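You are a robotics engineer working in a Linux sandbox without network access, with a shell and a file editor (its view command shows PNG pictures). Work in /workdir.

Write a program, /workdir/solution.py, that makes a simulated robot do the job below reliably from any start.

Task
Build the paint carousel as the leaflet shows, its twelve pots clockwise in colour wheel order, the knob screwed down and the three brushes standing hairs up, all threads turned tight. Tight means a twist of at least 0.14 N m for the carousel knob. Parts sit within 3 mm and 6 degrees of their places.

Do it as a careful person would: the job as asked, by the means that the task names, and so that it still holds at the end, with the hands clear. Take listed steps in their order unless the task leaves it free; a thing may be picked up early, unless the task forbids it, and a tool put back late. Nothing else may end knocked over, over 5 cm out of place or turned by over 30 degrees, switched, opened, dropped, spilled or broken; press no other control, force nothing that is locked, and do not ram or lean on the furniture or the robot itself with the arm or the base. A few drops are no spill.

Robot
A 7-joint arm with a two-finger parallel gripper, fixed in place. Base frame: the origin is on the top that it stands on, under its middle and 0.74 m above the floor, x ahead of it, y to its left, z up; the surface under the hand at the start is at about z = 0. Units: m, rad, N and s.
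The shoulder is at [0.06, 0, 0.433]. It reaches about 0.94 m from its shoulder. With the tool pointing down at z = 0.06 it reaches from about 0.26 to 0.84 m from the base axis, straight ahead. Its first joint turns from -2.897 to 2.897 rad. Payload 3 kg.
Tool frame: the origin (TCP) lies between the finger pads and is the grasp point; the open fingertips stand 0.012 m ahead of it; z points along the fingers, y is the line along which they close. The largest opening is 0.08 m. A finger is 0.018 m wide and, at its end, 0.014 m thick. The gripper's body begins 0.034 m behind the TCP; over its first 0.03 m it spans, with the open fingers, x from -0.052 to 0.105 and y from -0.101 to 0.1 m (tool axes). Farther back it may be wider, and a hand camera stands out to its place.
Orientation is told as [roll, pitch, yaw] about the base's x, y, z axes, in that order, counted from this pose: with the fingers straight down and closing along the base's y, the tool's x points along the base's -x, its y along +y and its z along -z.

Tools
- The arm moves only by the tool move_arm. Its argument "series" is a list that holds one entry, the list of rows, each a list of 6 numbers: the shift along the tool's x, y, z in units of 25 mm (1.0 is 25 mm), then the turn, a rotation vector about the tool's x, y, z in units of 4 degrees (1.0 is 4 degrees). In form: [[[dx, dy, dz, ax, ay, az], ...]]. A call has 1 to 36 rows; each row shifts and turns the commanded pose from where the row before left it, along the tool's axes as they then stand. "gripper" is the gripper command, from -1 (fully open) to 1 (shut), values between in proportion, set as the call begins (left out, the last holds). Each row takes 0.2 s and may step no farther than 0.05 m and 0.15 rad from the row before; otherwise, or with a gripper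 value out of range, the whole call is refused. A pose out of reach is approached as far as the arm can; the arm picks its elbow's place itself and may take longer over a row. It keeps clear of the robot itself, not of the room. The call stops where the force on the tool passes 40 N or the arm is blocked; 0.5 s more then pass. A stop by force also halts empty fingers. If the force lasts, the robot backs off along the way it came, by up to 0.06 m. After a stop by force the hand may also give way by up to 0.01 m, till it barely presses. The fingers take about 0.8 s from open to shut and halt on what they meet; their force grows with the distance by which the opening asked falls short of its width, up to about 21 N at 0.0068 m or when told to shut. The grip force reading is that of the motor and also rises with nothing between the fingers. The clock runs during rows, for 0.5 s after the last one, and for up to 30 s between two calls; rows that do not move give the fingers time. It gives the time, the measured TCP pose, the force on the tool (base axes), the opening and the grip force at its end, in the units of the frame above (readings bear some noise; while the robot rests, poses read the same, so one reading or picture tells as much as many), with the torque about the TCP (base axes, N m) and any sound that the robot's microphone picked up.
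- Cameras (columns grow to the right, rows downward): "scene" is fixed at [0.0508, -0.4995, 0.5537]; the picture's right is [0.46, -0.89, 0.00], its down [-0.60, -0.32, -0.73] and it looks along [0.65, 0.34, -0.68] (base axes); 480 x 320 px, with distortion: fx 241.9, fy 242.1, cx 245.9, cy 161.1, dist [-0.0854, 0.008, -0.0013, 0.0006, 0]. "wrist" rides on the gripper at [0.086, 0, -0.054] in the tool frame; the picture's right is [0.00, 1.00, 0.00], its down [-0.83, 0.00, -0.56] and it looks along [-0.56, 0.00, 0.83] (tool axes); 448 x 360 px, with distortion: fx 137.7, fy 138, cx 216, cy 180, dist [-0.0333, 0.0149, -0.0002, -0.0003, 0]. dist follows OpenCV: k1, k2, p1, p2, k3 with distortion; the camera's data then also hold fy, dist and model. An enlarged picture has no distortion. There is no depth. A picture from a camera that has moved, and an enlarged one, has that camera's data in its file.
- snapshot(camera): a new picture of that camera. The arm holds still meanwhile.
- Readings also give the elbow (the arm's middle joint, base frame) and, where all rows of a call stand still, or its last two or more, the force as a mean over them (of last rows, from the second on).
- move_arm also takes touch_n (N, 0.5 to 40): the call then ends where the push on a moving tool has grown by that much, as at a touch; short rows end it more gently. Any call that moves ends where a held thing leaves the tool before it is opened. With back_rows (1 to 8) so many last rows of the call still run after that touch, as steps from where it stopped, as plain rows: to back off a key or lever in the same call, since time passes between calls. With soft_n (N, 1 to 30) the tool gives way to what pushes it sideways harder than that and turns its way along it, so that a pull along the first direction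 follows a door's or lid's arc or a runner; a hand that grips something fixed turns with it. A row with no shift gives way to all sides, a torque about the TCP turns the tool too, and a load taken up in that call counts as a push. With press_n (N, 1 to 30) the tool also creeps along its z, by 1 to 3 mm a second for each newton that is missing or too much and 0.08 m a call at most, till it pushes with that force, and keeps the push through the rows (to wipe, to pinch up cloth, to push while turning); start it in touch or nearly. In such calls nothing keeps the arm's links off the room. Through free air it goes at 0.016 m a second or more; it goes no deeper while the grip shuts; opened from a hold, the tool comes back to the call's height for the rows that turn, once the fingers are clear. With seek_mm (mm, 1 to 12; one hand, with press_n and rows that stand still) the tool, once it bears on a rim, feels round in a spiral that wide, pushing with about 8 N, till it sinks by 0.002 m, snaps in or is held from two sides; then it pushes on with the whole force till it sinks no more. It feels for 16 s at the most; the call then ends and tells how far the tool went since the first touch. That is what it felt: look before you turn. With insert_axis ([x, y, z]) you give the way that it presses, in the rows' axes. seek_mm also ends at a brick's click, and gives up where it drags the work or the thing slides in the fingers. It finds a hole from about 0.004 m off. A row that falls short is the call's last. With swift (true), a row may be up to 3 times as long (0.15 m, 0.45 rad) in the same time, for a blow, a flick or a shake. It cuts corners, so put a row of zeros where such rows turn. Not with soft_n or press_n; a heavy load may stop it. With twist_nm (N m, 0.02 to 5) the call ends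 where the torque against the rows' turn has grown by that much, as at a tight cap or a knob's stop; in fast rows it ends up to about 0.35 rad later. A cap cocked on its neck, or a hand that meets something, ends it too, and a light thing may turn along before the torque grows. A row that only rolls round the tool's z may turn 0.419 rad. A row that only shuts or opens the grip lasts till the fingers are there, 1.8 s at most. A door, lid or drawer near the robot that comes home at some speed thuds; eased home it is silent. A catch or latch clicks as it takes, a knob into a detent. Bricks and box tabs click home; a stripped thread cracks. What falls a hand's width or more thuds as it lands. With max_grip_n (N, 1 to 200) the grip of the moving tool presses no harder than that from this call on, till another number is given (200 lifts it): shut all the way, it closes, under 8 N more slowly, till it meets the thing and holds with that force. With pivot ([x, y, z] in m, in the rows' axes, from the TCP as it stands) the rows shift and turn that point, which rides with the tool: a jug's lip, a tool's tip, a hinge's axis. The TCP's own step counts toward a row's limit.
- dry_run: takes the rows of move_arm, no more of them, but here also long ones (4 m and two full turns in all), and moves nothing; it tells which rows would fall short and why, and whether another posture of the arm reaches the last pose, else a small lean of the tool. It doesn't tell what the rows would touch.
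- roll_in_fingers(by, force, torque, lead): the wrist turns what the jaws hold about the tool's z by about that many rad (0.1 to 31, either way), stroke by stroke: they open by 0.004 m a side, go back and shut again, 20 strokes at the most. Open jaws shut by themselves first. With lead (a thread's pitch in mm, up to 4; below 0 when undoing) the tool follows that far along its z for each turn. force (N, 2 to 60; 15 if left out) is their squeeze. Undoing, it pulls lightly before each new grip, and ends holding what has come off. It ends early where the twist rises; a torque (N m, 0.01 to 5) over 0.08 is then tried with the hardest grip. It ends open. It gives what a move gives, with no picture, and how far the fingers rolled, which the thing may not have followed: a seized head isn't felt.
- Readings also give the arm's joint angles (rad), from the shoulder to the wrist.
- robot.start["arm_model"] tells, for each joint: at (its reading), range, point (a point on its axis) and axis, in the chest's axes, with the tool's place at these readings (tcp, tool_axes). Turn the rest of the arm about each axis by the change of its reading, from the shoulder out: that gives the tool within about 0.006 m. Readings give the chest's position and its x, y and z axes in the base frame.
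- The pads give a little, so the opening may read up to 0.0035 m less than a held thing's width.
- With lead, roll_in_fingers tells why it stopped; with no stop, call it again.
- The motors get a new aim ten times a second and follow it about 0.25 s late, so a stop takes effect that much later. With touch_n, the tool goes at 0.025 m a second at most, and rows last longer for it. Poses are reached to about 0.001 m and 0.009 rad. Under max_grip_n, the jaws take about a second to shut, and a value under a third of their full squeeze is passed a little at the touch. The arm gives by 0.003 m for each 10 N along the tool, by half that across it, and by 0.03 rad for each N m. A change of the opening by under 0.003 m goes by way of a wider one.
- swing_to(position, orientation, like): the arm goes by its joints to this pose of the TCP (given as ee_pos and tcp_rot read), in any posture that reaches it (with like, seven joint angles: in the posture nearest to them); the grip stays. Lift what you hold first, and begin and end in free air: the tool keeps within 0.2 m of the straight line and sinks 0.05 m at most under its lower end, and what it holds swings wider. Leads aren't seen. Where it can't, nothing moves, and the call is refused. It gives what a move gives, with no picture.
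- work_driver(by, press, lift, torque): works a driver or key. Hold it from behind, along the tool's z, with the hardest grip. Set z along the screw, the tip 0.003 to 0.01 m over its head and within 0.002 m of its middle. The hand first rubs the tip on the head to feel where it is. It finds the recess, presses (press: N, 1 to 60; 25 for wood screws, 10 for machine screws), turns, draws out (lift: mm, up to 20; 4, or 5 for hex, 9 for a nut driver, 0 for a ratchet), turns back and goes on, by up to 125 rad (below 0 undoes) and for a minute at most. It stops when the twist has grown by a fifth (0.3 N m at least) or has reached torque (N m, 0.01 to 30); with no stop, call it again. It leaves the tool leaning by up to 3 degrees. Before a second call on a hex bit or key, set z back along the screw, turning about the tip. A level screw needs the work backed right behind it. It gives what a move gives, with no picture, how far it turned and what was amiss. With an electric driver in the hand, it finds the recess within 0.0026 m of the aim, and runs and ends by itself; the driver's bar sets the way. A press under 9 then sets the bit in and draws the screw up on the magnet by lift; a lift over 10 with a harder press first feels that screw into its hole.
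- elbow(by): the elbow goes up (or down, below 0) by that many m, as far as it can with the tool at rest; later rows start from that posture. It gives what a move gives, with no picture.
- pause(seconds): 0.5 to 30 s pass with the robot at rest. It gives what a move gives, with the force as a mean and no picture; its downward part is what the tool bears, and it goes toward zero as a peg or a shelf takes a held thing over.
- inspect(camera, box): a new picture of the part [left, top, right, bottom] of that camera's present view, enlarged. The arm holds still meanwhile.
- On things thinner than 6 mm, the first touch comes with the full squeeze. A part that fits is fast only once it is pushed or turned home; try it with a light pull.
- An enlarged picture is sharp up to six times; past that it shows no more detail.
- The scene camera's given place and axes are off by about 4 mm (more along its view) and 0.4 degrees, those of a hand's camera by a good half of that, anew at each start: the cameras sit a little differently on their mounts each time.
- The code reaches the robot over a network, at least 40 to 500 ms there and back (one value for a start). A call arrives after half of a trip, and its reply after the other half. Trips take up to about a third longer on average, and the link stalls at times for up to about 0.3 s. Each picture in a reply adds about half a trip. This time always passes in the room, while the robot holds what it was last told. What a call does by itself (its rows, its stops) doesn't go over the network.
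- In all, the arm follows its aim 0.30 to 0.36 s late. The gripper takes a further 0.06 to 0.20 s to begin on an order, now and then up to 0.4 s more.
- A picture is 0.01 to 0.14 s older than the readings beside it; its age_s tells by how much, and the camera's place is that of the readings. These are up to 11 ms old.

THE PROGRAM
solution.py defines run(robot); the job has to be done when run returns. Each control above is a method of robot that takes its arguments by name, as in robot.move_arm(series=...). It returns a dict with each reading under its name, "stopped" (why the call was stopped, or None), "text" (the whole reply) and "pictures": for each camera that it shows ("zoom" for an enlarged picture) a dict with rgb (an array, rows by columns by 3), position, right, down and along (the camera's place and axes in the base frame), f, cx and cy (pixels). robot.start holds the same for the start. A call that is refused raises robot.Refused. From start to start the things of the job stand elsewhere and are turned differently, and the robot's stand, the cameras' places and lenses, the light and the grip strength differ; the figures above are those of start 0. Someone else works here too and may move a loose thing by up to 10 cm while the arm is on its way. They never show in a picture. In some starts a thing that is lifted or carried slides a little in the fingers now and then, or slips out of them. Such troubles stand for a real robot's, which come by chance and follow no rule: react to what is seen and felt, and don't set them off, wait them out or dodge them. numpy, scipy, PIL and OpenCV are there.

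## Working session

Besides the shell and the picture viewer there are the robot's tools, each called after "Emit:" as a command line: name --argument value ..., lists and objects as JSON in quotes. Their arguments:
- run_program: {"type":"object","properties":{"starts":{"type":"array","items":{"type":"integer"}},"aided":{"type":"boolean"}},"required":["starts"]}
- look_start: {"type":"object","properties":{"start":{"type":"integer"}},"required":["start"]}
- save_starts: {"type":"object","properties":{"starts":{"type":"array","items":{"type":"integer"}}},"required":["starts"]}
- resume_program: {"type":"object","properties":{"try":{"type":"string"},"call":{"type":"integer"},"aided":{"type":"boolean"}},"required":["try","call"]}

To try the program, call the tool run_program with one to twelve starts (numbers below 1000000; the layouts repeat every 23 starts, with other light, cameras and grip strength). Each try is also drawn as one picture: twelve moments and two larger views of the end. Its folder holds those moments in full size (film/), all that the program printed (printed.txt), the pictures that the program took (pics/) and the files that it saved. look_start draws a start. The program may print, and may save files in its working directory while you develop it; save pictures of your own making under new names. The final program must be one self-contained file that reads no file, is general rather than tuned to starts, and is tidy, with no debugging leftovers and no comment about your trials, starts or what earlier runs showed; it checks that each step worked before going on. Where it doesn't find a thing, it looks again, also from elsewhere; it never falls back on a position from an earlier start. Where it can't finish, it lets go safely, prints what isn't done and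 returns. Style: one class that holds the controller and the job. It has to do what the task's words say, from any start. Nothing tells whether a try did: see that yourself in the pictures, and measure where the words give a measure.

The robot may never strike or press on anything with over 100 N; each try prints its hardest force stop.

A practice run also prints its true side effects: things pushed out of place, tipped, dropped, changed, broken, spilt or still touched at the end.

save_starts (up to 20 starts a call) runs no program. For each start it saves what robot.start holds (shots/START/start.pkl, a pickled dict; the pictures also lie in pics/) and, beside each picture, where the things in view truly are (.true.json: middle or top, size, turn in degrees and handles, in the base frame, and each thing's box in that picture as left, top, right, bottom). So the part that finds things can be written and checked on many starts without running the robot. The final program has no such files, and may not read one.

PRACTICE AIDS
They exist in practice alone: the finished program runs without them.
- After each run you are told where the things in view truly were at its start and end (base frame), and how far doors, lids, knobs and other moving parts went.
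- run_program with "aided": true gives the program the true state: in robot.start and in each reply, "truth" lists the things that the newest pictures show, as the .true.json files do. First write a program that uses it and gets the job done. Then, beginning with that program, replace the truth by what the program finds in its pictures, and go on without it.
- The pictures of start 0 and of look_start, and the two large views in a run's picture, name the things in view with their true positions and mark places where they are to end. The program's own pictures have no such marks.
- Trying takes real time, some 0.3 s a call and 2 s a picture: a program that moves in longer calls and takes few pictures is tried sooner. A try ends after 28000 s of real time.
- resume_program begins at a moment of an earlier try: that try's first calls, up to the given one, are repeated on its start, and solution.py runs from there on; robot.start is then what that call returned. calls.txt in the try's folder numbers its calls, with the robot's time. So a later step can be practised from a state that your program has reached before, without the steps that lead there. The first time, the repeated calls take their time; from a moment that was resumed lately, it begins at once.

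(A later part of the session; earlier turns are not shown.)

View /workdir/view/top.png

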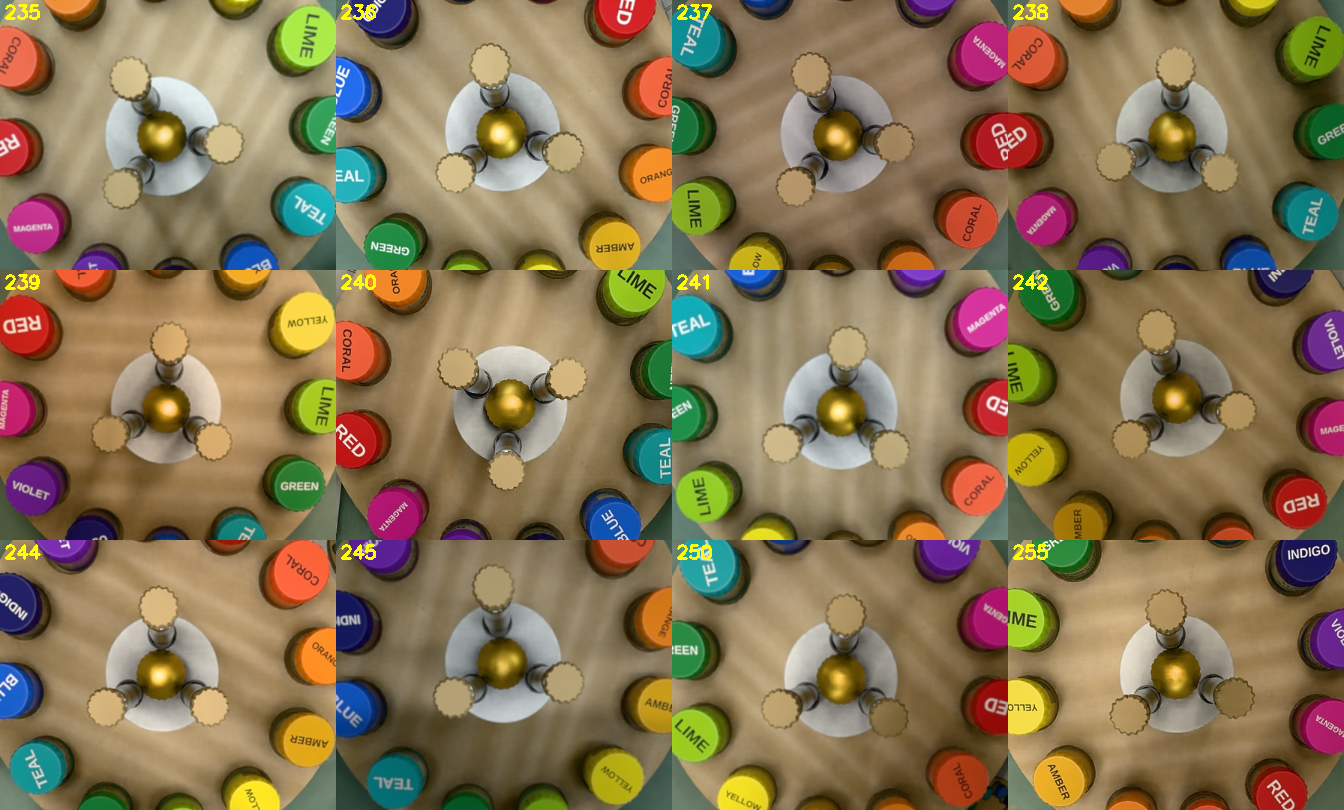

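View /workdir/view/side.png

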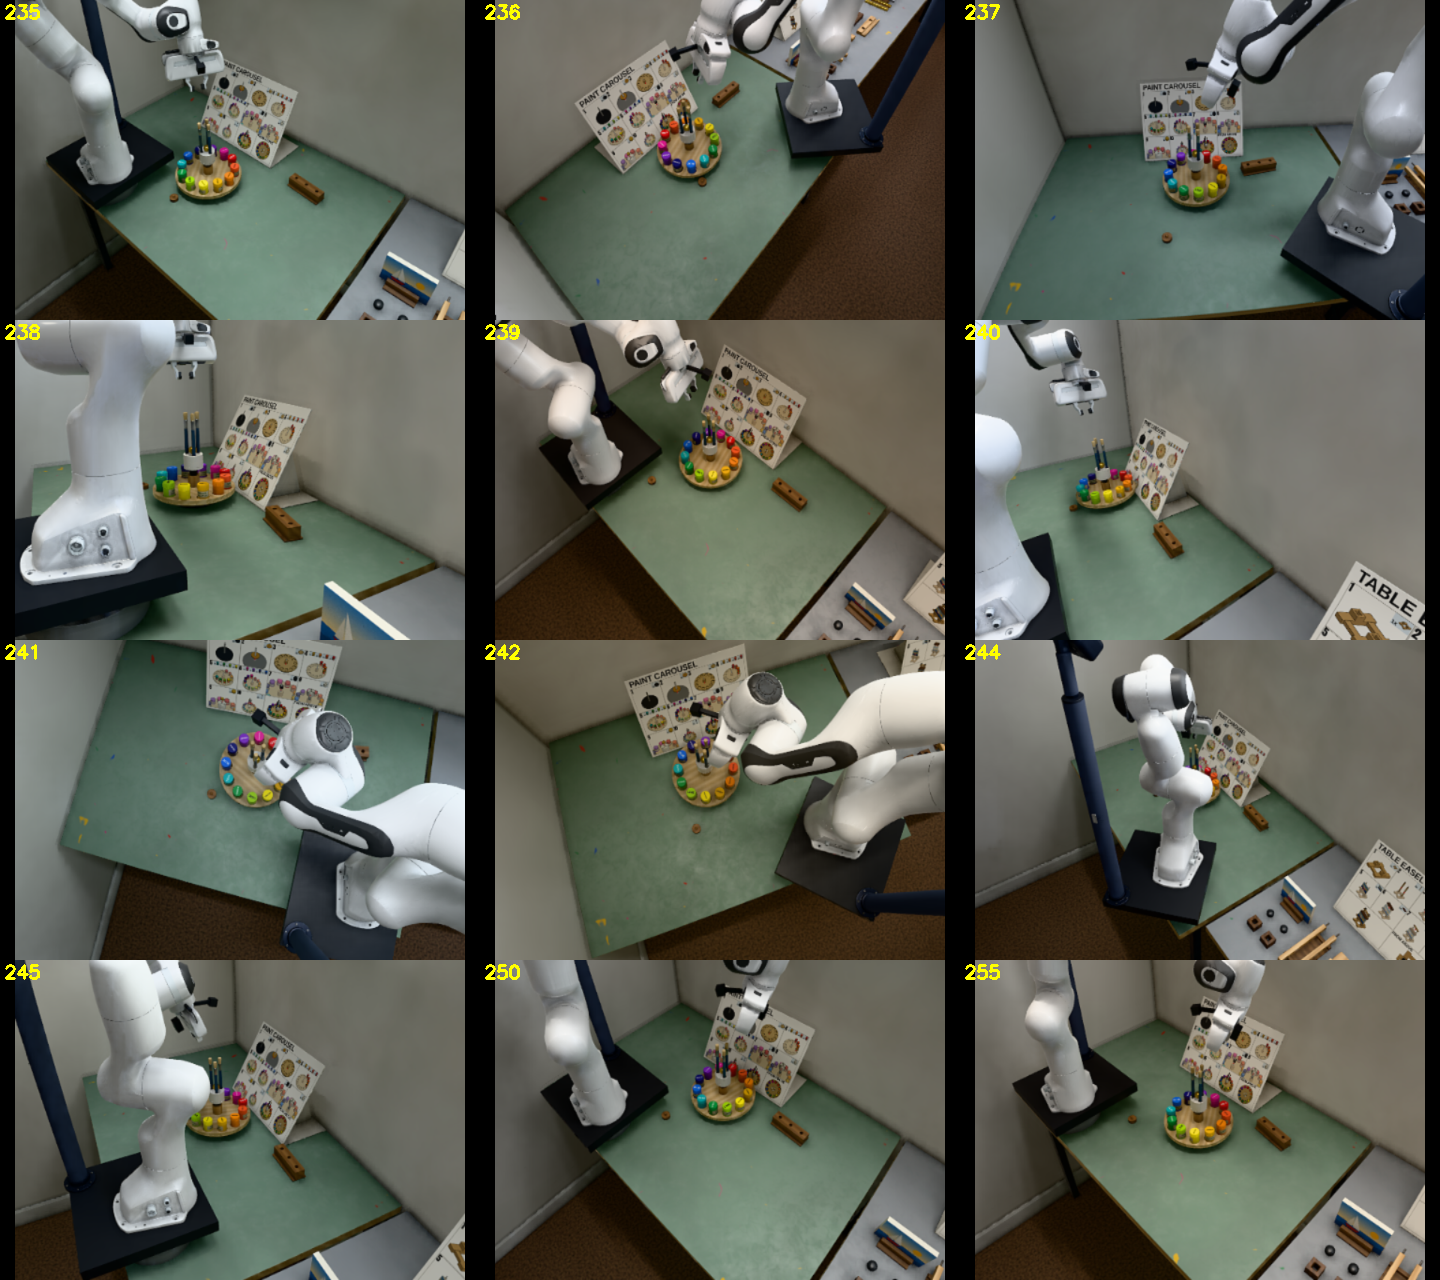

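Emit:
run_program --starts '[246,247,248,249,251,252,253,254,256,257,266]'

```text
start 246: the program ran to its end; ended at 1368 s after 725 calls; force stops 0; side effects: none; picture: runs/051_start246/film.png
truly, at the start (base frame, m): carousel foot middle [0.328, 0.474, 0.074], turned 7.0 degrees; bronze washer middle [0.196, 0.499, 0.014], turned -97.0 degrees; pot turntable middle [0.259, 0.781, 0.024], turned 14.0 degrees; red paint pot middle [0.551, 0.131, 0.023], turned 151.0 degrees; coral paint pot middle [0.479, -0.037, 0.023], turned -179.0 degrees; orange paint pot middle [0.294, 0.283, 0.023], turned 159.0 degrees; amber paint pot middle [0.422, -0.058, 0.023], turned 61.0 degrees; yellow paint pot middle [0.489, 0.049, 0.023], turned -47.0 degrees; lime paint pot middle [0.201, 0.392, 0.023], turned 114.0 degrees; green paint pot middle [0.475, 0.19, 0.023], turned -179.0 degrees; teal paint pot middle [0.222, 0.018, 0.023], turned -124.0 degrees; blue paint pot middle [0.312, 0.202, 0.023], turned -44.0 degrees; indigo paint pot middle [0.267, 0.09, 0.023], turned -112.0 degrees; violet paint pot middle [0.185, 0.291, 0.023], turned -36.0 degrees; magenta paint pot middle [0.209, 0.222, 0.023], turned -19.0 degrees; spacer sleeve middle [0.072, 0.41, 0.01], turned 82.0 degrees
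truly, at the end (base frame, m): pot turntable middle [0.327, 0.473, 0.051], turned -101.0 degrees; red paint pot middle [0.421, 0.506, 0.054], turned -159.0 degrees; coral paint pot middle [0.425, 0.454, 0.054], turned -116.0 degrees; orange paint pot middle [0.402, 0.408, 0.054], turned -146.0 degrees; amber paint pot middle [0.36, 0.378, 0.054], turned 137.0 degrees; yellow paint pot middle [0.308, 0.374, 0.054], turned -20.0 degrees; lime paint pot middle [0.262, 0.397, 0.054], turned 118.0 degrees; green paint pot middle [0.232, 0.439, 0.054], turned 128.0 degrees; teal paint pot middle [0.229, 0.492, 0.054], turned 13.0 degrees; blue paint pot middle [0.251, 0.539, 0.054], turned 18.0 degrees; indigo paint pot middle [0.294, 0.568, 0.054], turned -38.0 degrees; violet paint pot middle [0.345, 0.571, 0.054], turned -91.0 degrees; magenta paint pot middle [0.392, 0.549, 0.054], turned -106.0 degrees; brush block middle [0.327, 0.474, 0.115], turned -66.0 degrees; stencil brush middle [0.338, 0.49, 0.176], turned -41.0 degrees; stencil brush middle [0.335, 0.456, 0.176], turned -74.0 degrees
Setback: the washer slipped out of the fingers
The carousel is built; the knob took 0.28 N m.

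start 247: the program ran to its end; ended at 1511 s after 722 calls; force stops 0; side effects: none; picture: runs/051_start247/film.png
truly, at the start (base frame, m): carousel foot middle [0.281, 0.405, 0.074], turned 174.0 degrees; bronze washer middle [0.295, 0.546, 0.014], turned -103.0 degrees; pot turntable middle [0.275, 0.794, 0.024], turned 101.0 degrees; red paint pot middle [0.333, -0.08, 0.023], turned 54.0 degrees; coral paint pot middle [0.32, 0.096, 0.023], turned 91.0 degrees; orange paint pot middle [0.052, 0.478, 0.023], turned -122.0 degrees; amber paint pot middle [0.545, 0.194, 0.023], turned -56.0 degrees; yellow paint pot middle [0.45, -0.006, 0.023], turned 138.0 degrees; lime paint pot middle [0.281, 0.026, 0.023], turned -96.0 degrees; green paint pot middle [0.411, 0.556, 0.023], turned -9.0 degrees; teal paint pot middle [0.453, 0.335, 0.023], turned -81.0 degrees; blue paint pot middle [0.122, 0.402, 0.023], turned 166.0 degrees; indigo paint pot middle [0.361, 0.169, 0.023], turned -64.0 degrees; violet paint pot middle [0.341, -0.003, 0.023], turned 89.0 degrees; magenta paint pot middle [0.25, 0.107, 0.023], turned 37.0 degrees; spacer sleeve middle [0.36, 0.236, 0.01], turned -115.0 degrees
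truly, at the end (base frame, m): pot turntable middle [0.281, 0.405, 0.051], turned -57.0 degrees; red paint pot middle [0.371, 0.358, 0.054], turned 118.0 degrees; coral paint pot middle [0.335, 0.322, 0.054], turned 173.0 degrees; orange paint pot middle [0.287, 0.305, 0.054], turned 169.0 degrees; amber paint pot middle [0.236, 0.316, 0.054], turned 150.0 degrees; yellow paint pot middle [0.197, 0.35, 0.054], turned -166.0 degrees; lime paint pot middle [0.182, 0.4, 0.054], turned -76.0 degrees; green paint pot middle [0.192, 0.452, 0.054], turned -5.0 degrees; teal paint pot middle [0.229, 0.489, 0.054], turned -45.0 degrees; blue paint pot middle [0.277, 0.504, 0.054], turned -164.0 degrees; indigo paint pot middle [0.327, 0.493, 0.054], turned -72.0 degrees; violet paint pot middle [0.367, 0.459, 0.054], turned 54.0 degrees; magenta paint pot middle [0.382, 0.409, 0.054], turned 149.0 degrees; brush block middle [0.281, 0.405, 0.115], turned -61.0 degrees; stencil brush middle [0.292, 0.422, 0.176], turned -20.0 degrees; stencil brush middle [0.291, 0.388, 0.176], turned -69.0 degrees
The carousel is built; the knob took 0.25 N m.

start 248: the program ran to its end; ended at 1665 s after 913 calls; force stops 0; side effects: none; picture: runs/051_start248/film.png
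truly, at the start (base frame, m): carousel foot middle [0.451, 0.058, 0.074], turned 94.0 degrees; bronze washer middle [0.499, 0.26, 0.014], turned -152.0 degrees; pot turntable middle [0.693, 0.398, 0.024], turned 120.0 degrees; red paint pot middle [0.239, -0.165, 0.023], turned -58.0 degrees; coral paint pot middle [0.295, -0.313, 0.023], turned -106.0 degrees; orange paint pot middle [0.24, -0.261, 0.023], turned 44.0 degrees; amber paint pot middle [0.313, -0.384, 0.023], turned -40.0 degrees; yellow paint pot middle [0.142, -0.232, 0.023], turned 102.0 degrees; lime paint pot middle [0.52, -0.317, 0.023], turned -177.0 degrees; green paint pot middle [0.466, -0.384, 0.023], turned 145.0 degrees; teal paint pot middle [0.368, -0.115, 0.023], turned -59.0 degrees; blue paint pot middle [0.459, -0.131, 0.023], turned -130.0 degrees; indigo paint pot middle [0.139, -0.33, 0.023], turned 30.0 degrees; violet paint pot middle [0.207, -0.052, 0.023], turned 152.0 degrees; magenta paint pot middle [0.306, -0.197, 0.023], turned 146.0 degrees; spacer sleeve middle [0.66, 0.137, 0.01], turned 79.0 degrees
truly, at the end (base frame, m): pot turntable middle [0.452, 0.057, 0.051], turned 6.0 degrees; red paint pot middle [0.51, -0.025, 0.054], turned -57.0 degrees; coral paint pot middle [0.462, -0.043, 0.054], turned -30.0 degrees; orange paint pot middle [0.412, -0.034, 0.054], turned 73.0 degrees; amber paint pot middle [0.371, -0.001, 0.054], turned 9.0 degrees; yellow paint pot middle [0.353, 0.048, 0.054], turned -25.0 degrees; lime paint pot middle [0.361, 0.098, 0.054], turned -163.0 degrees; green paint pot middle [0.394, 0.139, 0.054], turned -134.0 degrees; teal paint pot middle [0.443, 0.156, 0.054], turned -31.0 degrees; blue paint pot middle [0.492, 0.147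, 0.054], turned -59.0 degrees; indigo paint pot middle [0.533, 0.116, 0.054], turned 140.0 degrees; violet paint pot middle [0.552, 0.067, 0.054], turned 97.0 degrees; magenta paint pot middle [0.544, 0.016, 0.054], turned -129.0 degrees; brush block middle [0.451, 0.058, 0.115], turned -58.0 degrees; stencil brush middle [0.461, 0.075, 0.176], turned 144.0 degrees; stencil brush middle [0.462, 0.041, 0.176], turned -66.0 degrees
Setback: the views of the brush block disagree
Setback: the views of the brush block disagree
Setback: the views of the brush block disagree
The carousel is built; the knob took 0.28 N m.

start 249: the program ran to its end; ended at 1587 s after 1267 calls; force stops 0; side effects: none; picture: runs/051_start249/film.png
truly, at the start (base frame, m): carousel foot middle [0.299, 0.347, 0.074], turned 96.0 degrees; bronze washer middle [0.12, 0.246, 0.014], turned -9.0 degrees; pot turntable middle [-0.111, 0.349, 0.024], turned -95.0 degrees; red paint pot middle [0.661, 0.541, 0.023], turned -24.0 degrees; coral paint pot middle [0.714, 0.201, 0.023], turned 89.0 degrees; orange paint pot middle [0.287, 0.215, 0.023], turned 133.0 degrees; amber paint pot middle [0.427, 0.333, 0.023], turned -41.0 degrees; yellow paint pot middle [0.772, 0.158, 0.023], turned 9.0 degrees; lime paint pot middle [0.451, 0.204, 0.023], turned -106.0 degrees; green paint pot middle [0.174, 0.381, 0.023], turned 87.0 degrees; teal paint pot middle [0.595, 0.185, 0.023], turned 10.0 degrees; blue paint pot middle [0.539, 0.263, 0.023], turned -158.0 degrees; indigo paint pot middle [0.418, 0.442, 0.023], turned -111.0 degrees; violet paint pot middle [0.755, 0.496, 0.023], turned -9.0 degrees; magenta paint pot middle [0.746, 0.298, 0.023], turned -75.0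 degrees; spacer sleeve middle [0.394, 0.103, 0.01], turned -79.0 degrees
truly, at the end (base frame, m): carousel foot middle [0.299, 0.347, 0.074], turned 96.0 degrees; pot turntable middle [0.298, 0.347, 0.051], turned -146.0 degrees; red paint pot middle [0.342, 0.435, 0.054], turned -9.0 degrees; coral paint pot middle [0.38, 0.401, 0.054], turned 102.0 degrees; orange paint pot middle [0.518, 0.081, 0.023], turned 99.0 degrees; amber paint pot middle [0.679, 0.042, 0.023], turned -79.0 degrees; yellow paint pot middle [0.772, 0.158, 0.023], turned 9.0 degrees; lime paint pot middle [0.451, 0.204, 0.023], turned -106.0 degrees; green paint pot middle [0.059, 0.42, 0.023], turned 104.0 degrees; teal paint pot middle [0.595, 0.185, 0.023], turned 10.0 degrees; blue paint pot middle [0.539, 0.263, 0.023], turned -158.0 degrees; indigo paint pot middle [0.639, 0.279, 0.023], turned -133.0 degrees; violet paint pot middle [0.755, 0.496, 0.023], turned -9.0 degrees; magenta paint pot middle [0.746, 0.298, 0.023], turned -75.0 degrees; spacer sleeve middle [0.394, 0.103, 0.01], turned -79.0 degrees; brush block middle [0.356, 0.169, 0.02], turned 4.0 degrees
Setback: the washer is nowhere to be seen
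Setback: the orange is nowhere to be seen
Setback: the washer is nowhere to be seen
Setback: the amber is not where it was
Setback: the orange is nowhere to be seen
Setback: the orange is nowhere to be seen
Setback: the orange is nowhere to be seen
Setback: the orange is nowhere to be seen
Setback: the orange is nowhere to be seen
Setback: the orange is nowhere to be seen
Setback: the orange is nowhere to be seen
Setback: the orange is nowhere to be seen
Setback: the orange is nowhere to be seen
Setback: the orange is nowhere to be seen
Setback: the orange is nowhere to be seen
Not done: orange, amber, yellow, lime, green, teal, blue, indigo, violet, magenta, sleeve, block, knob, brush 1, brush 2, brush 3.

start 251: the program ran to its end; ended at 1351 s after 776 calls; force stops 0; side effects: none; picture: runs/051_start251/film.png
truly, at the start (base frame, m): carousel foot middle [0.6, 0.09, 0.074], turned -67.0 degrees; bronze washer middle [0.474, 0.289, 0.014], turned -153.0 degrees; pot turntable middle [0.666, 0.396, 0.024], turned 38.0 degrees; red paint pot middle [0.197, -0.155, 0.023], turned -56.0 degrees; coral paint pot middle [0.41, -0.113, 0.023], turned -71.0 degrees; orange paint pot middle [0.114, -0.222, 0.023], turned -66.0 degrees; amber paint pot middle [0.507, -0.025, 0.023], turned -120.0 degrees; yellow paint pot middle [0.335, 0.024, 0.023], turned 127.0 degrees; lime paint pot middle [0.277, -0.193, 0.023], turned -137.0 degrees; green paint pot middle [0.422, -0.353, 0.023], turned -118.0 degrees; teal paint pot middle [0.441, 0.026, 0.023], turned 11.0 degrees; blue paint pot middle [0.466, 0.175, 0.023], turned 12.0 degrees; indigo paint pot middle [0.299, -0.116, 0.023], turned -26.0 degrees; violet paint pot middle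 [0.424, 0.232, 0.023], turned 165.0 degrees; magenta paint pot middle [0.132, -0.309, 0.023], turned -70.0 degrees; spacer sleeve middle [0.288, 0.084, 0.01], turned -21.0 degrees
truly, at the end (base frame, m): pot turntable middle [0.6, 0.091, 0.051], turned 52.0 degrees; red paint pot middle [0.539, 0.013, 0.054], turned -62.0 degrees; coral paint pot middle [0.507, 0.053, 0.054], turned -47.0 degrees; orange paint pot middle [0.502, 0.104, 0.054], turned -76.0 degrees; amber paint pot middle [0.521, 0.153, 0.054], turned 163.0 degrees; yellow paint pot middle [0.564, 0.184, 0.054], turned -160.0 degrees; lime paint pot middle [0.614, 0.191, 0.054], turned -158.0 degrees; green paint pot middle [0.663, 0.17, 0.054], turned 150.0 degrees; teal paint pot middle [0.693, 0.129, 0.054], turned -16.0 degrees; blue paint pot middle [0.7, 0.078, 0.054], turned -19.0 degrees; indigo paint pot middle [0.68, 0.029, 0.054], turned -121.0 degrees; violet paint pot middle [0.637, -0.001, 0.054], turned 57.0 degrees; magenta paint pot middle [0.587, -0.007, 0.054], turned -19.0 degrees; brush block middle [0.599, 0.09, 0.115], turned 154.0 degrees; stencil brush middle [0.615, 0.1, 0.176], turned -3.0 degrees; stencil brush middle [0.601, 0.071, 0.176], turned -89.0 degrees
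The carousel is built; the knob took 0.21 N m.

start 252: the program ran to its end; ended at 1802 s after 807 calls; force stops 0; side effects: none; picture: runs/051_start252/film.png
truly, at the start (base frame, m): carousel foot middle [0.393, 0.293, 0.074], turned 4.0 degrees; bronze washer middle [0.324, 0.493, 0.014], turned -125.0 degrees; pot turntable middle [0.314, 0.676, 0.024], turned -93.0 degrees; red paint pot middle [0.187, 0.132, 0.023], turned -147.0 degrees; coral paint pot middle [0.19, -0.199, 0.023], turned -102.0 degrees; orange paint pot middle [0.163, 0.3, 0.023], turned 54.0 degrees; amber paint pot middle [0.262, -0.027, 0.023], turned -13.0 degrees; yellow paint pot middle [0.5, -0.102, 0.023], turned -44.0 degrees; lime paint pot middle [0.233, 0.343, 0.023], turned 150.0 degrees; green paint pot middle [0.507, -0.011, 0.023], turned 39.0 degrees; teal paint pot middle [0.435, -0.078, 0.023], turned -158.0 degrees; blue paint pot middle [0.343, 0.145, 0.023], turned -106.0 degrees; indigo paint pot middle [0.265, 0.083, 0.023], turned 100.0 degrees; violet paint pot middle [0.267, 0.229, 0.023], turned 2.0 degrees; magenta paint pot middle [0.431, -0.162, 0.023], turned -151.0 degrees; spacer sleeve middle [0.23, 0.284, 0.01], turned -71.0 degrees
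truly, at the end (base frame, m): pot turntable middle [0.377, 0.364, 0.051], turned 21.0 degrees; red paint pot middle [0.47, 0.4, 0.054], turned 22.0 degrees; coral paint pot middle [0.477, 0.348, 0.054], turned -47.0 degrees; orange paint pot middle [0.455, 0.302, 0.054], turned 113.0 degrees; amber paint pot middle [0.413, 0.272, 0.054], turned 104.0 degrees; yellow paint pot middle [0.362, 0.266, 0.054], turned 14.0 degrees; lime paint pot middle [0.315, 0.287, 0.054], turned 141.0 degrees; green paint pot middle [0.283, 0.329, 0.054], turned 162.0 degrees; teal paint pot middle [0.278, 0.382, 0.054], turned -86.0 degrees; blue paint pot middle [0.299, 0.428, 0.054], turned -100.0 degrees; indigo paint pot middle [0.341, 0.458, 0.054], turned 170.0 degrees; violet paint pot middle [0.393, 0.464, 0.054], turned 18.0 degrees; magenta paint pot middle [0.441, 0.443, 0.054], turned -9.0 degrees; brush block middle [0.377, 0.364, 0.115], turned 29.0 degrees; stencil brush middle [0.361, 0.374, 0.176], turned 61.0 degrees; stencil brush middle [0.378, 0.344, 0.176], turned -148.0 degrees
The carousel is built; the knob took 0.31 N m.

start 253: the program ran to its end; ended at 1688 s after 831 calls; force stops 0; side effects: none; picture: runs/051_start253/film.png
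truly, at the start (base frame, m): carousel foot middle [0.583, 0.042, 0.074], turned 143.0 degrees; bronze washer middle [0.498, 0.292, 0.014], turned -122.0 degrees; pot turntable middle [0.681, 0.431, 0.024], turned 63.0 degrees; red paint pot middle [0.452, -0.007, 0.023], turned -112.0 degrees; coral paint pot middle [0.126, -0.32, 0.023], turned 92.0 degrees; orange paint pot middle [0.337, 0.085, 0.023], turned -108.0 degrees; amber paint pot middle [0.257, -0.402, 0.023], turned 137.0 degrees; yellow paint pot middle [0.301, -0.244, 0.023], turned 110.0 degrees; lime paint pot middle [0.301, 0.022, 0.023], turned -151.0 degrees; green paint pot middle [0.48, -0.108, 0.023], turned 104.0 degrees; teal paint pot middle [0.351, -0.118, 0.023], turned -89.0 degrees; blue paint pot middle [0.341, -0.038, 0.023], turned 6.0 degrees; indigo paint pot middle [0.369, -0.199, 0.023], turned -98.0 degrees; violet paint pot middle [0.252, -0.101, 0.023], turned 42.0 degrees; magenta paint pot middle [0.452, -0.386, 0.023], turned -83.0 degrees; spacer sleeve middle [0.445, 0.145, 0.01], turned 120.0 degrees
truly, at the end (base frame, m): pot turntable middle [0.583, 0.043, 0.051], turned -170.0 degrees; red paint pot middle [0.678, 0.009, 0.054], turned -75.0 degrees; coral paint pot middle [0.648, -0.033, 0.054], turned -105.0 degrees; orange paint pot middle [0.601, -0.055, 0.054], turned -92.0 degrees; amber paint pot middle [0.548, -0.052, 0.054], turned -152.0 degrees; yellow paint pot middle [0.507, -0.022, 0.054], turned 173.0 degrees; lime paint pot middle [0.485, 0.024, 0.054], turned 21.0 degrees; green paint pot middle [0.489, 0.076, 0.054], turned -117.0 degrees; teal paint pot middle [0.519, 0.119, 0.054], turned -23.0 degrees; blue paint pot middle [0.566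, 0.141, 0.054], turned 41.0 degrees; indigo paint pot middle [0.617, 0.136, 0.054], turned -28.0 degrees; violet paint pot middle [0.66, 0.107, 0.054], turned -15.0 degrees; magenta paint pot middle [0.682, 0.061, 0.054], turned -82.0 degrees; brush block middle [0.583, 0.041, 0.115], turned -176.0 degrees; stencil brush middle [0.563, 0.04, 0.176], turned 151.0 degrees; stencil brush middle [0.591, 0.058, 0.176], turned 76.0 degrees
Setback: the washer slipped out of the fingers
Setback: the jaws missed the green
Setback: the green slipped out of the fingers
Setback: the violet slipped out of the fingers
The carousel is built; the knob took 0.25 N m.

start 254: the program ran to its end; ended at 1314 s after 735 calls; force stops 0; side effects: none; picture: runs/051_start254/film.png
truly, at the start (base frame, m): carousel foot middle [0.34, 0.492, 0.074], turned -4.0 degrees; bronze washer middle [0.21, 0.558, 0.014], turned -92.0 degrees; pot turntable middle [0.257, 0.755, 0.024], turned 103.0 degrees; red paint pot middle [0.516, -0.036, 0.023], turned 104.0 degrees; coral paint pot middle [0.582, 0.071, 0.023], turned 12.0 degrees; orange paint pot middle [0.314, 0.347, 0.023], turned -114.0 degrees; amber paint pot middle [0.353, 0.237, 0.023], turned 22.0 degrees; yellow paint pot middle [0.204, 0.152, 0.023], turned 98.0 degrees; lime paint pot middle [0.372, 0.157, 0.023], turned 153.0 degrees; green paint pot middle [0.259, 0.27, 0.023], turned 176.0 degrees; teal paint pot middle [0.335, -0.017, 0.023], turned -42.0 degrees; blue paint pot middle [0.383, -0.096, 0.023], turned 179.0 degrees; indigo paint pot middle [0.428, 0.237, 0.023], turned -67.0 degrees; violet paint pot middle [0.398, -0.004, 0.023], turned -158.0 degrees; magenta paint pot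 middle [0.251, -0.023, 0.023], turned -18.0 degrees; spacer sleeve middle [0.175, 0.483, 0.01], turned 82.0 degrees
truly, at the end (base frame, m): pot turntable middle [0.34, 0.491, 0.051], turned -25.0 degrees; red paint pot middle [0.432, 0.449, 0.054], turned 160.0 degrees; coral paint pot middle [0.398, 0.409, 0.054], turned -55.0 degrees; orange paint pot middle [0.35, 0.391, 0.054], turned -144.0 degrees; amber paint pot middle [0.299, 0.4, 0.054], turned 1.0 degrees; yellow paint pot middle [0.258, 0.433, 0.054], turned -120.0 degrees; lime paint pot middle [0.24, 0.482, 0.054], turned -164.0 degrees; green paint pot middle [0.249, 0.533, 0.054], turned 177.0 degrees; teal paint pot middle [0.283, 0.572, 0.054], turned 10.0 degrees; blue paint pot middle [0.332, 0.591, 0.054], turned -125.0 degrees; indigo paint pot middle [0.381, 0.581, 0.054], turned -50.0 degrees; violet paint pot middle [0.423, 0.548, 0.054], turned -130.0 degrees; magenta paint pot middle [0.44, 0.501, 0.054], turned 112.0 degrees; brush block middle [0.34, 0.491, 0.115], turned 90.0 degrees; stencil brush middle [0.324, 0.482, 0.176], turned -171.0 degrees; stencil brush middle [0.34, 0.51, 0.176], turned 81.0 degrees
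Setback: the brush block was not seen from enough sides
The carousel is built; the knob took 0.23 N m.

start 256: the program ran to its end; ended at 1808 s after 851 calls; force stops 0; side effects: none; picture: runs/051_start256/film.png
truly, at the start (base frame, m): carousel foot middle [0.381, 0.389, 0.074], turned -161.0 degrees; bronze washer middle [0.147, 0.455, 0.014], turned -70.0 degrees; pot turntable middle [0.276, 0.714, 0.024], turned -118.0 degrees; red paint pot middle [0.604, 0.117, 0.023], turned -26.0 degrees; coral paint pot middle [0.344, -0.139, 0.023], turned 176.0 degrees; orange paint pot middle [0.414, 0.256, 0.023], turned 31.0 degrees; amber paint pot middle [0.215, 0.277, 0.023], turned 19.0 degrees; yellow paint pot middle [0.203, 0.341, 0.023], turned -58.0 degrees; lime paint pot middle [0.24, 0.43, 0.023], turned -153.0 degrees; green paint pot middle [0.178, 0.125, 0.023], turned -108.0 degrees; teal paint pot middle [0.589, -0.075, 0.023], turned -36.0 degrees; blue paint pot middle [0.431, 0.185, 0.023], turned -96.0 degrees; indigo paint pot middle [0.381, 0.064, 0.023], turned -96.0 degrees; violet paint pot middle [0.282, -0.043, 0.023], turned 85.0 degrees; magenta paint pot middle [0.276, 0.243, 0.023], turned 103.0 degrees; spacer sleeve middle [0.373, 0.123, 0.01], turned 120.0 degrees
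truly, at the end (base frame, m): pot turntable middle [0.381, 0.39, 0.051], turned 170.0 degrees; red paint pot middle [0.475, 0.425, 0.054], turned 62.0 degrees; coral paint pot middle [0.479, 0.373, 0.054], turned -21.0 degrees; orange paint pot middle [0.457, 0.327, 0.054], turned 58.0 degrees; amber paint pot middle [0.415, 0.297, 0.054], turned -19.0 degrees; yellow paint pot middle [0.364, 0.292, 0.054], turned -71.0 degrees; lime paint pot middle [0.318, 0.314, 0.054], turned -145.0 degrees; green paint pot middle [0.287, 0.357, 0.054], turned 18.0 degrees; teal paint pot middle [0.283, 0.409, 0.054], turned 80.0 degrees; blue paint pot middle [0.303, 0.455, 0.054], turned 13.0 degrees; indigo paint pot middle [0.347, 0.485, 0.054], turned -7.0 degrees; violet paint pot middle [0.399, 0.49, 0.054], turned 172.0 degrees; magenta paint pot middle [0.446, 0.467, 0.054], turned -110.0 degrees; brush block middle [0.381, 0.39, 0.115], turned -52.0 degrees; stencil brush middle [0.389, 0.408, 0.176], turned 23.0 degrees; stencil brush middle [0.393, 0.374, 0.176], turned -63.0 degrees
Setback: the brush block was not seen from enough sides
The carousel is built; the knob took 0.26 N m.

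start 257: the program ran to its end; ended at 1515 s after 845 calls; force stops 0; side effects: none; picture: runs/051_start257/film.png
truly, at the start (base frame, m): carousel foot middle [0.476, -0.341, 0.074], turned 93.0 degrees; bronze washer middle [0.511, -0.174, 0.014], turned 178.0 degrees; pot turntable middle [0.772, -0.189, 0.024], turned 32.0 degrees; red paint pot middle [0.301, -0.454, 0.023], turned -18.0 degrees; coral paint pot middle [0.025, -0.266, 0.023], turned 47.0 degrees; orange paint pot middle [0.121, -0.332, 0.023], turned 114.0 degrees; amber paint pot middle [0.333, -0.316, 0.023], turned 8.0 degrees; yellow paint pot middle [0.101, -0.576, 0.023], turned 67.0 degrees; lime paint pot middle [0.287, -0.138, 0.023], turned -114.0 degrees; green paint pot middle [0.002, -0.629, 0.023], turned 92.0 degrees; teal paint pot middle [0.017, -0.35, 0.023], turned 6.0 degrees; blue paint pot middle [0.264, -0.314, 0.023], turned -129.0 degrees; indigo paint pot middle [0.085, -0.203, 0.023], turned -21.0 degrees; violet paint pot middle [0.327, -0.388, 0.023], turned 163.0 degrees; magenta paint pot middle [0.001, -0.541, 0.023], turned 10.0 degrees; spacer sleeve middle [0.388, -0.161, 0.01], turned 164.0 degrees
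truly, at the end (base frame, m): pot turntable middle [0.476, -0.341, 0.051], turned -92.0 degrees; red paint pot middle [0.423, -0.427, 0.054], turned -11.0 degrees; coral paint pot middle [0.387, -0.389, 0.054], turned -45.0 degrees; orange paint pot middle [0.377, -0.337, 0.054], turned 175.0 degrees; amber paint pot middle [0.392, -0.288, 0.054], turned 5.0 degrees; yellow paint pot middle [0.43, -0.253, 0.054], turned 93.0 degrees; lime paint pot middle [0.48, -0.241, 0.054], turned -96.0 degrees; green paint pot middle [0.529, -0.257, 0.054], turned 171.0 degrees; teal paint pot middle [0.566, -0.294, 0.054], turned 67.0 degrees; blue paint pot middle [0.577, -0.346, 0.054], turned -128.0 degrees; indigo paint pot middle [0.562, -0.395, 0.054], turned 18.0 degrees; violet paint pot middle [0.525, -0.429, 0.054], turned -165.0 degrees; magenta paint pot middle [0.473, -0.442, 0.054], turned 159.0 degrees; brush block middle [0.477, -0.341, 0.115], turned 169.0 degrees; stencil brush middle [0.458, -0.338, 0.176], turned 106.0 degrees; stencil brush middle [0.489, -0.327, 0.176], turned 45.0 degrees
Setback: the views of the brush block disagree
The carousel is built; the knob took 0.21 N m.

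start 266: the program ran to its end; ended at 1801 s after 992 calls; force stops 0; side effects: none; picture: runs/051_start266/film.png
truly, at the start (base frame, m): carousel foot middle [0.268, 0.306, 0.074], turned 1.0 degrees; bronze washer middle [0.17, 0.158, 0.014], turned -19.0 degrees; pot turntable middle [-0.02, 0.348, 0.024], turned 0.0 degrees; red paint pot middle [0.486, 0.327, 0.023], turned 114.0 degrees; coral paint pot middle [0.679, 0.211, 0.023], turned -122.0 degrees; orange paint pot middle [0.764, 0.211, 0.023], turned -18.0 degrees; amber paint pot middle [0.532, 0.259, 0.023], turned 45.0 degrees; yellow paint pot middle [0.444, 0.268, 0.023], turned 174.0 degrees; lime paint pot middle [0.264, 0.437, 0.023], turned 42.0 degrees; green paint pot middle [0.409, 0.333, 0.023], turned -171.0 degrees; teal paint pot middle [0.68, 0.548, 0.023], turned -142.0 degrees; blue paint pot middle [0.388, 0.445, 0.023], turned 169.0 degrees; indigo paint pot middle [0.726, 0.337, 0.023], turned 3.0 degrees; violet paint pot middle [0.539, 0.566, 0.023], turned 159.0 degrees; magenta paint pot middle [0.459, 0.408, 0.023], turned 11.0 degrees; brush block middle [0.339, 0.154, 0.02], turned 168.0 degrees
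truly, at the end (base frame, m): pot turntable middle [0.267, 0.306, 0.051], turned -46.0 degrees; red paint pot middle [0.295, 0.403, 0.054], turned 126.0 degrees; coral paint pot middle [0.338, 0.376, 0.054], turned -132.0 degrees; orange paint pot middle [0.365, 0.331, 0.054], turned -16.0 degrees; amber paint pot middle [0.363, 0.279, 0.054], turned 32.0 degrees; yellow paint pot middle [0.337, 0.235, 0.054], turned -127.0 degrees; lime paint pot middle [0.291, 0.21, 0.054], turned -5.0 degrees; green paint pot middle [0.239, 0.211, 0.054], turned -26.0 degrees; teal paint pot middle [0.196, 0.238, 0.054], turned -19.0 degrees; blue paint pot middle [0.169, 0.282, 0.054], turned -165.0 degrees; indigo paint pot middle [0.171, 0.335, 0.054], turned 48.0 degrees; violet paint pot middle [0.198, 0.379, 0.054], turned -90.0 degrees; magenta paint pot middle [0.243, 0.404, 0.054], turned 70.0 degrees; brush block middle [0.267, 0.306, 0.115], turned 177.0 degrees; stencil brush middle [0.278, 0.321, 0.176], turned 52.0 degrees; stencil brush middle [0.276, 0.289, 0.176], turned 4.0 degrees
Setback: the block slipped out of the fingers
Setback: the brush 2 does not go in
The carousel is built; the knob took 0.21 N m.
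```

```bash
cd /workdir; cmp solution.py dev/final_candidate_0740.py && echo same; ls runs/051_start249/pics | wc -l; head -120 runs/051_start249/calls.txt | tr '\n' ';' | cut -c1-3000
```

```text
same
1236
1 2.5 s move_arm;2 5.3 s move_arm;3 5.4 s inspect;4 5.5 s inspect;5 5.6 s inspect;6 7.6 s move_arm;7 7.6 s inspect;8 7.7 s inspect;9 7.8 s inspect;10 9.8 s move_arm;11 9.9 s inspect;12 10.0 s inspect;13 10.1 s inspect;14 12.1 s move_arm;15 12.2 s inspect;16 12.3 s inspect;17 12.4 s inspect;18 14.4 s move_arm;19 14.4 s inspect;20 14.6 s inspect;21 14.7 s inspect;22 23.1 s move_arm;23 23.2 s inspect;24 26.3 s move_arm;25 28.0 s move_arm;26 28.1 s inspect;27 30.0 s move_arm;28 32.9 s move_arm;29 33.0 s inspect;30 35.6 s move_arm;31 37.3 s move_arm;32 37.4 s inspect;33 39.2 s move_arm;34 42.2 s move_arm;35 42.2 s inspect;36 44.2 s move_arm;37 46.1 s move_arm;38 46.2 s inspect;39 52.6 s move_arm;40 59.2 s move_arm;41 59.2 s inspect;42 59.4 s inspect;43 59.5 s inspect;44 61.9 s move_arm;45 61.9 s inspect;46 62.0 s inspect;47 62.1 s inspect;48 64.6 s move_arm;49 66.4 s swing_to;50 67.5 s pause;51 67.6 s inspect;52 67.7 s inspect;53 67.8 s inspect;54 70.2 s move_arm;55 70.3 s inspect;56 70.4 s inspect;57 70.5 s inspect;58 72.9 s move_arm;59 74.1 s move_arm;60 74.3 s inspect;61 74.4 s inspect;62 74.5 s inspect;63 83.8 s move_arm;64 85.9 s move_arm;65 87.3 s move_arm;66 87.3 s inspect;67 89.0 s move_arm;68 91.2 s move_arm;69 92.5 s move_arm;70 92.6 s inspect;71 94.2 s move_arm;72 96.3 s move_arm;73 97.9 s move_arm;74 97.9 s inspect;75 99.6 s move_arm;76 102.5 s move_arm;77 103.9 s move_arm;78 104.0 s inspect;79 107.5 s move_arm;80 113.5 s move_arm;81 114.6 s move_arm;82 114.7 s inspect;83 114.8 s inspect;84 114.9 s inspect;85 117.7 s move_arm;86 117.8 s inspect;87 117.9 s inspect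;88 118.0 s inspect;89 120.8 s move_arm;90 122.5 s swing_to;91 123.6 s pause;92 123.6 s inspect;93 123.7 s inspect;94 123.8 s inspect;95 126.7 s move_arm;96 126.7 s inspect;97 126.8 s inspect;98 127.0 s inspect;99 129.8 s move_arm;100 129.8 s inspect;101 130.0 s inspect;102 130.1 s inspect;103 138.4 s move_arm;104 140.9 s move_arm;105 142.3 s move_arm;106 142.4 s inspect;107 143.8 s move_arm;108 145.6 s move_arm;109 146.7 s move_arm;110 146.8 s inspect;111 148.3 s move_arm;112 152.9 s move_arm;113 154.5 s move_arm;114 154.6 s inspect;115 156.2 s move_arm;116 159.6 s move_arm;117 160.9 s move_arm;118 161.0 s inspect;119 162.3 s move_arm;120 163.5 s move_arm;
```

View /workdir/runs/051_start249/film.png

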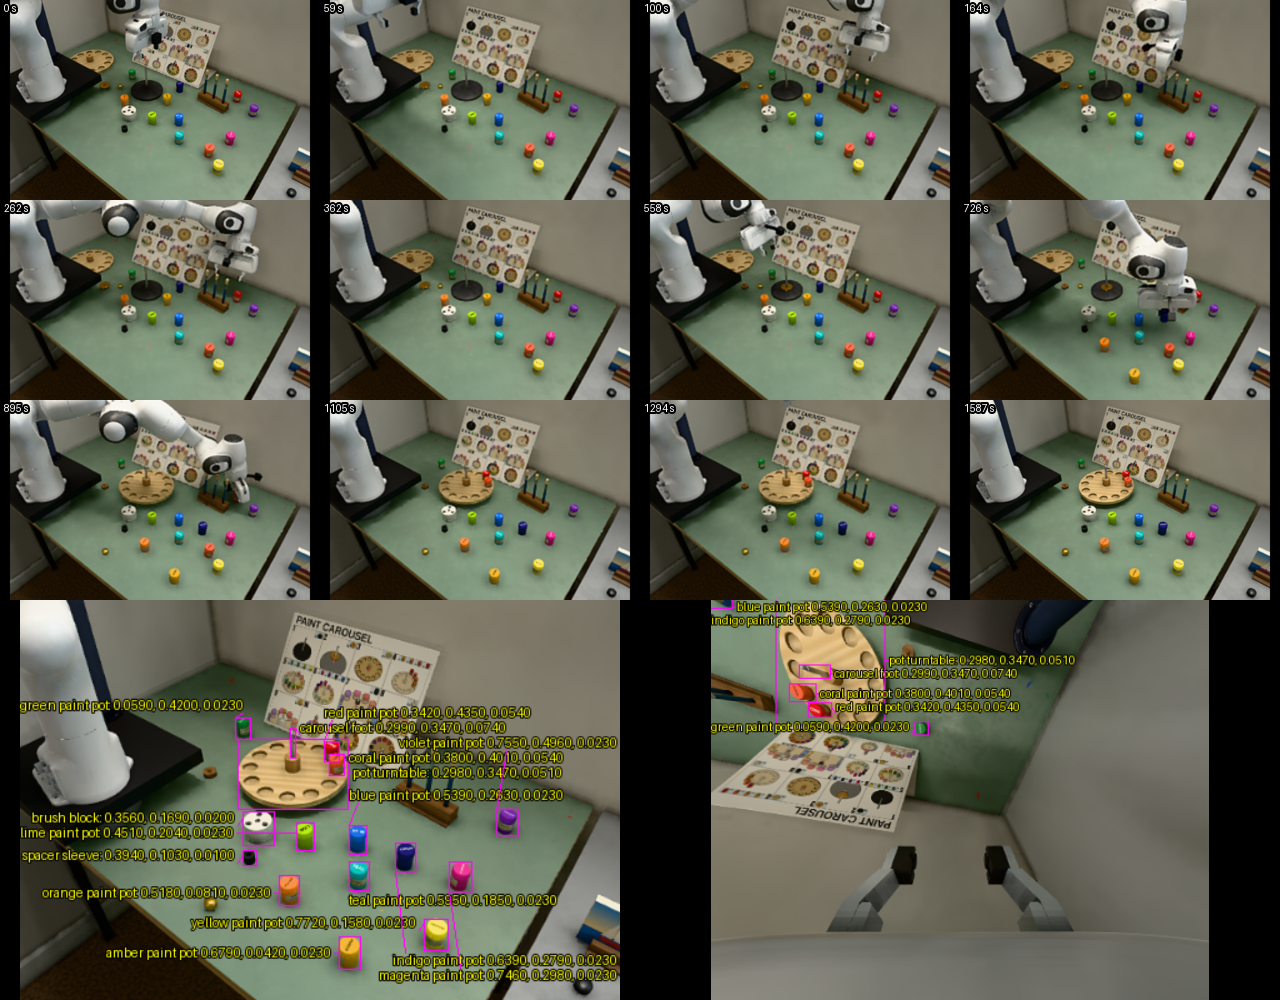

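```bash
cd /workdir; cmp solution.py dev/final_candidate_0740.py && echo same; ls runs | grep '^051'; ls runs/051_start249; ls runs/051_start249/pics | wc -l; cat runs/051_start249/printed.txt | head -60; wc -l src/*.py
```

```text
same
051_start246
051_start247
051_start248
051_start249
051_start251
051_start252
051_start253
051_start254
051_start256
051_start257
051_start266
calls.txt
film
film.png
pics
printed.txt
solution.py
1236
Setback: the washer is nowhere to be seen
Setback: the orange is nowhere to be seen
Setback: the washer is nowhere to be seen
Setback: the amber is not where it was
Setback: the orange is nowhere to be seen
Setback: the orange is nowhere to be seen
Setback: the orange is nowhere to be seen
Setback: the orange is nowhere to be seen
Setback: the orange is nowhere to be seen
Setback: the orange is nowhere to be seen
Setback: the orange is nowhere to be seen
Setback: the orange is nowhere to be seen
Setback: the orange is nowhere to be seen
Setback: the orange is nowhere to be seen
Setback: the orange is nowhere to be seen
Not done: orange, amber, yellow, lime, green, teal, blue, indigo, violet, magenta, sleeve, block, knob, brush 1, brush 2, brush 3.
    98 src/10_head.py
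   204 src/20_geometry.py
    31 src/25_class.py
   102 src/27_arm.py
   200 src/30_sight.py
   499 src/40_measure.py
   176 src/45_search.py
   387 src/50_move.py
   454 src/60_job.py
  2151 total
```

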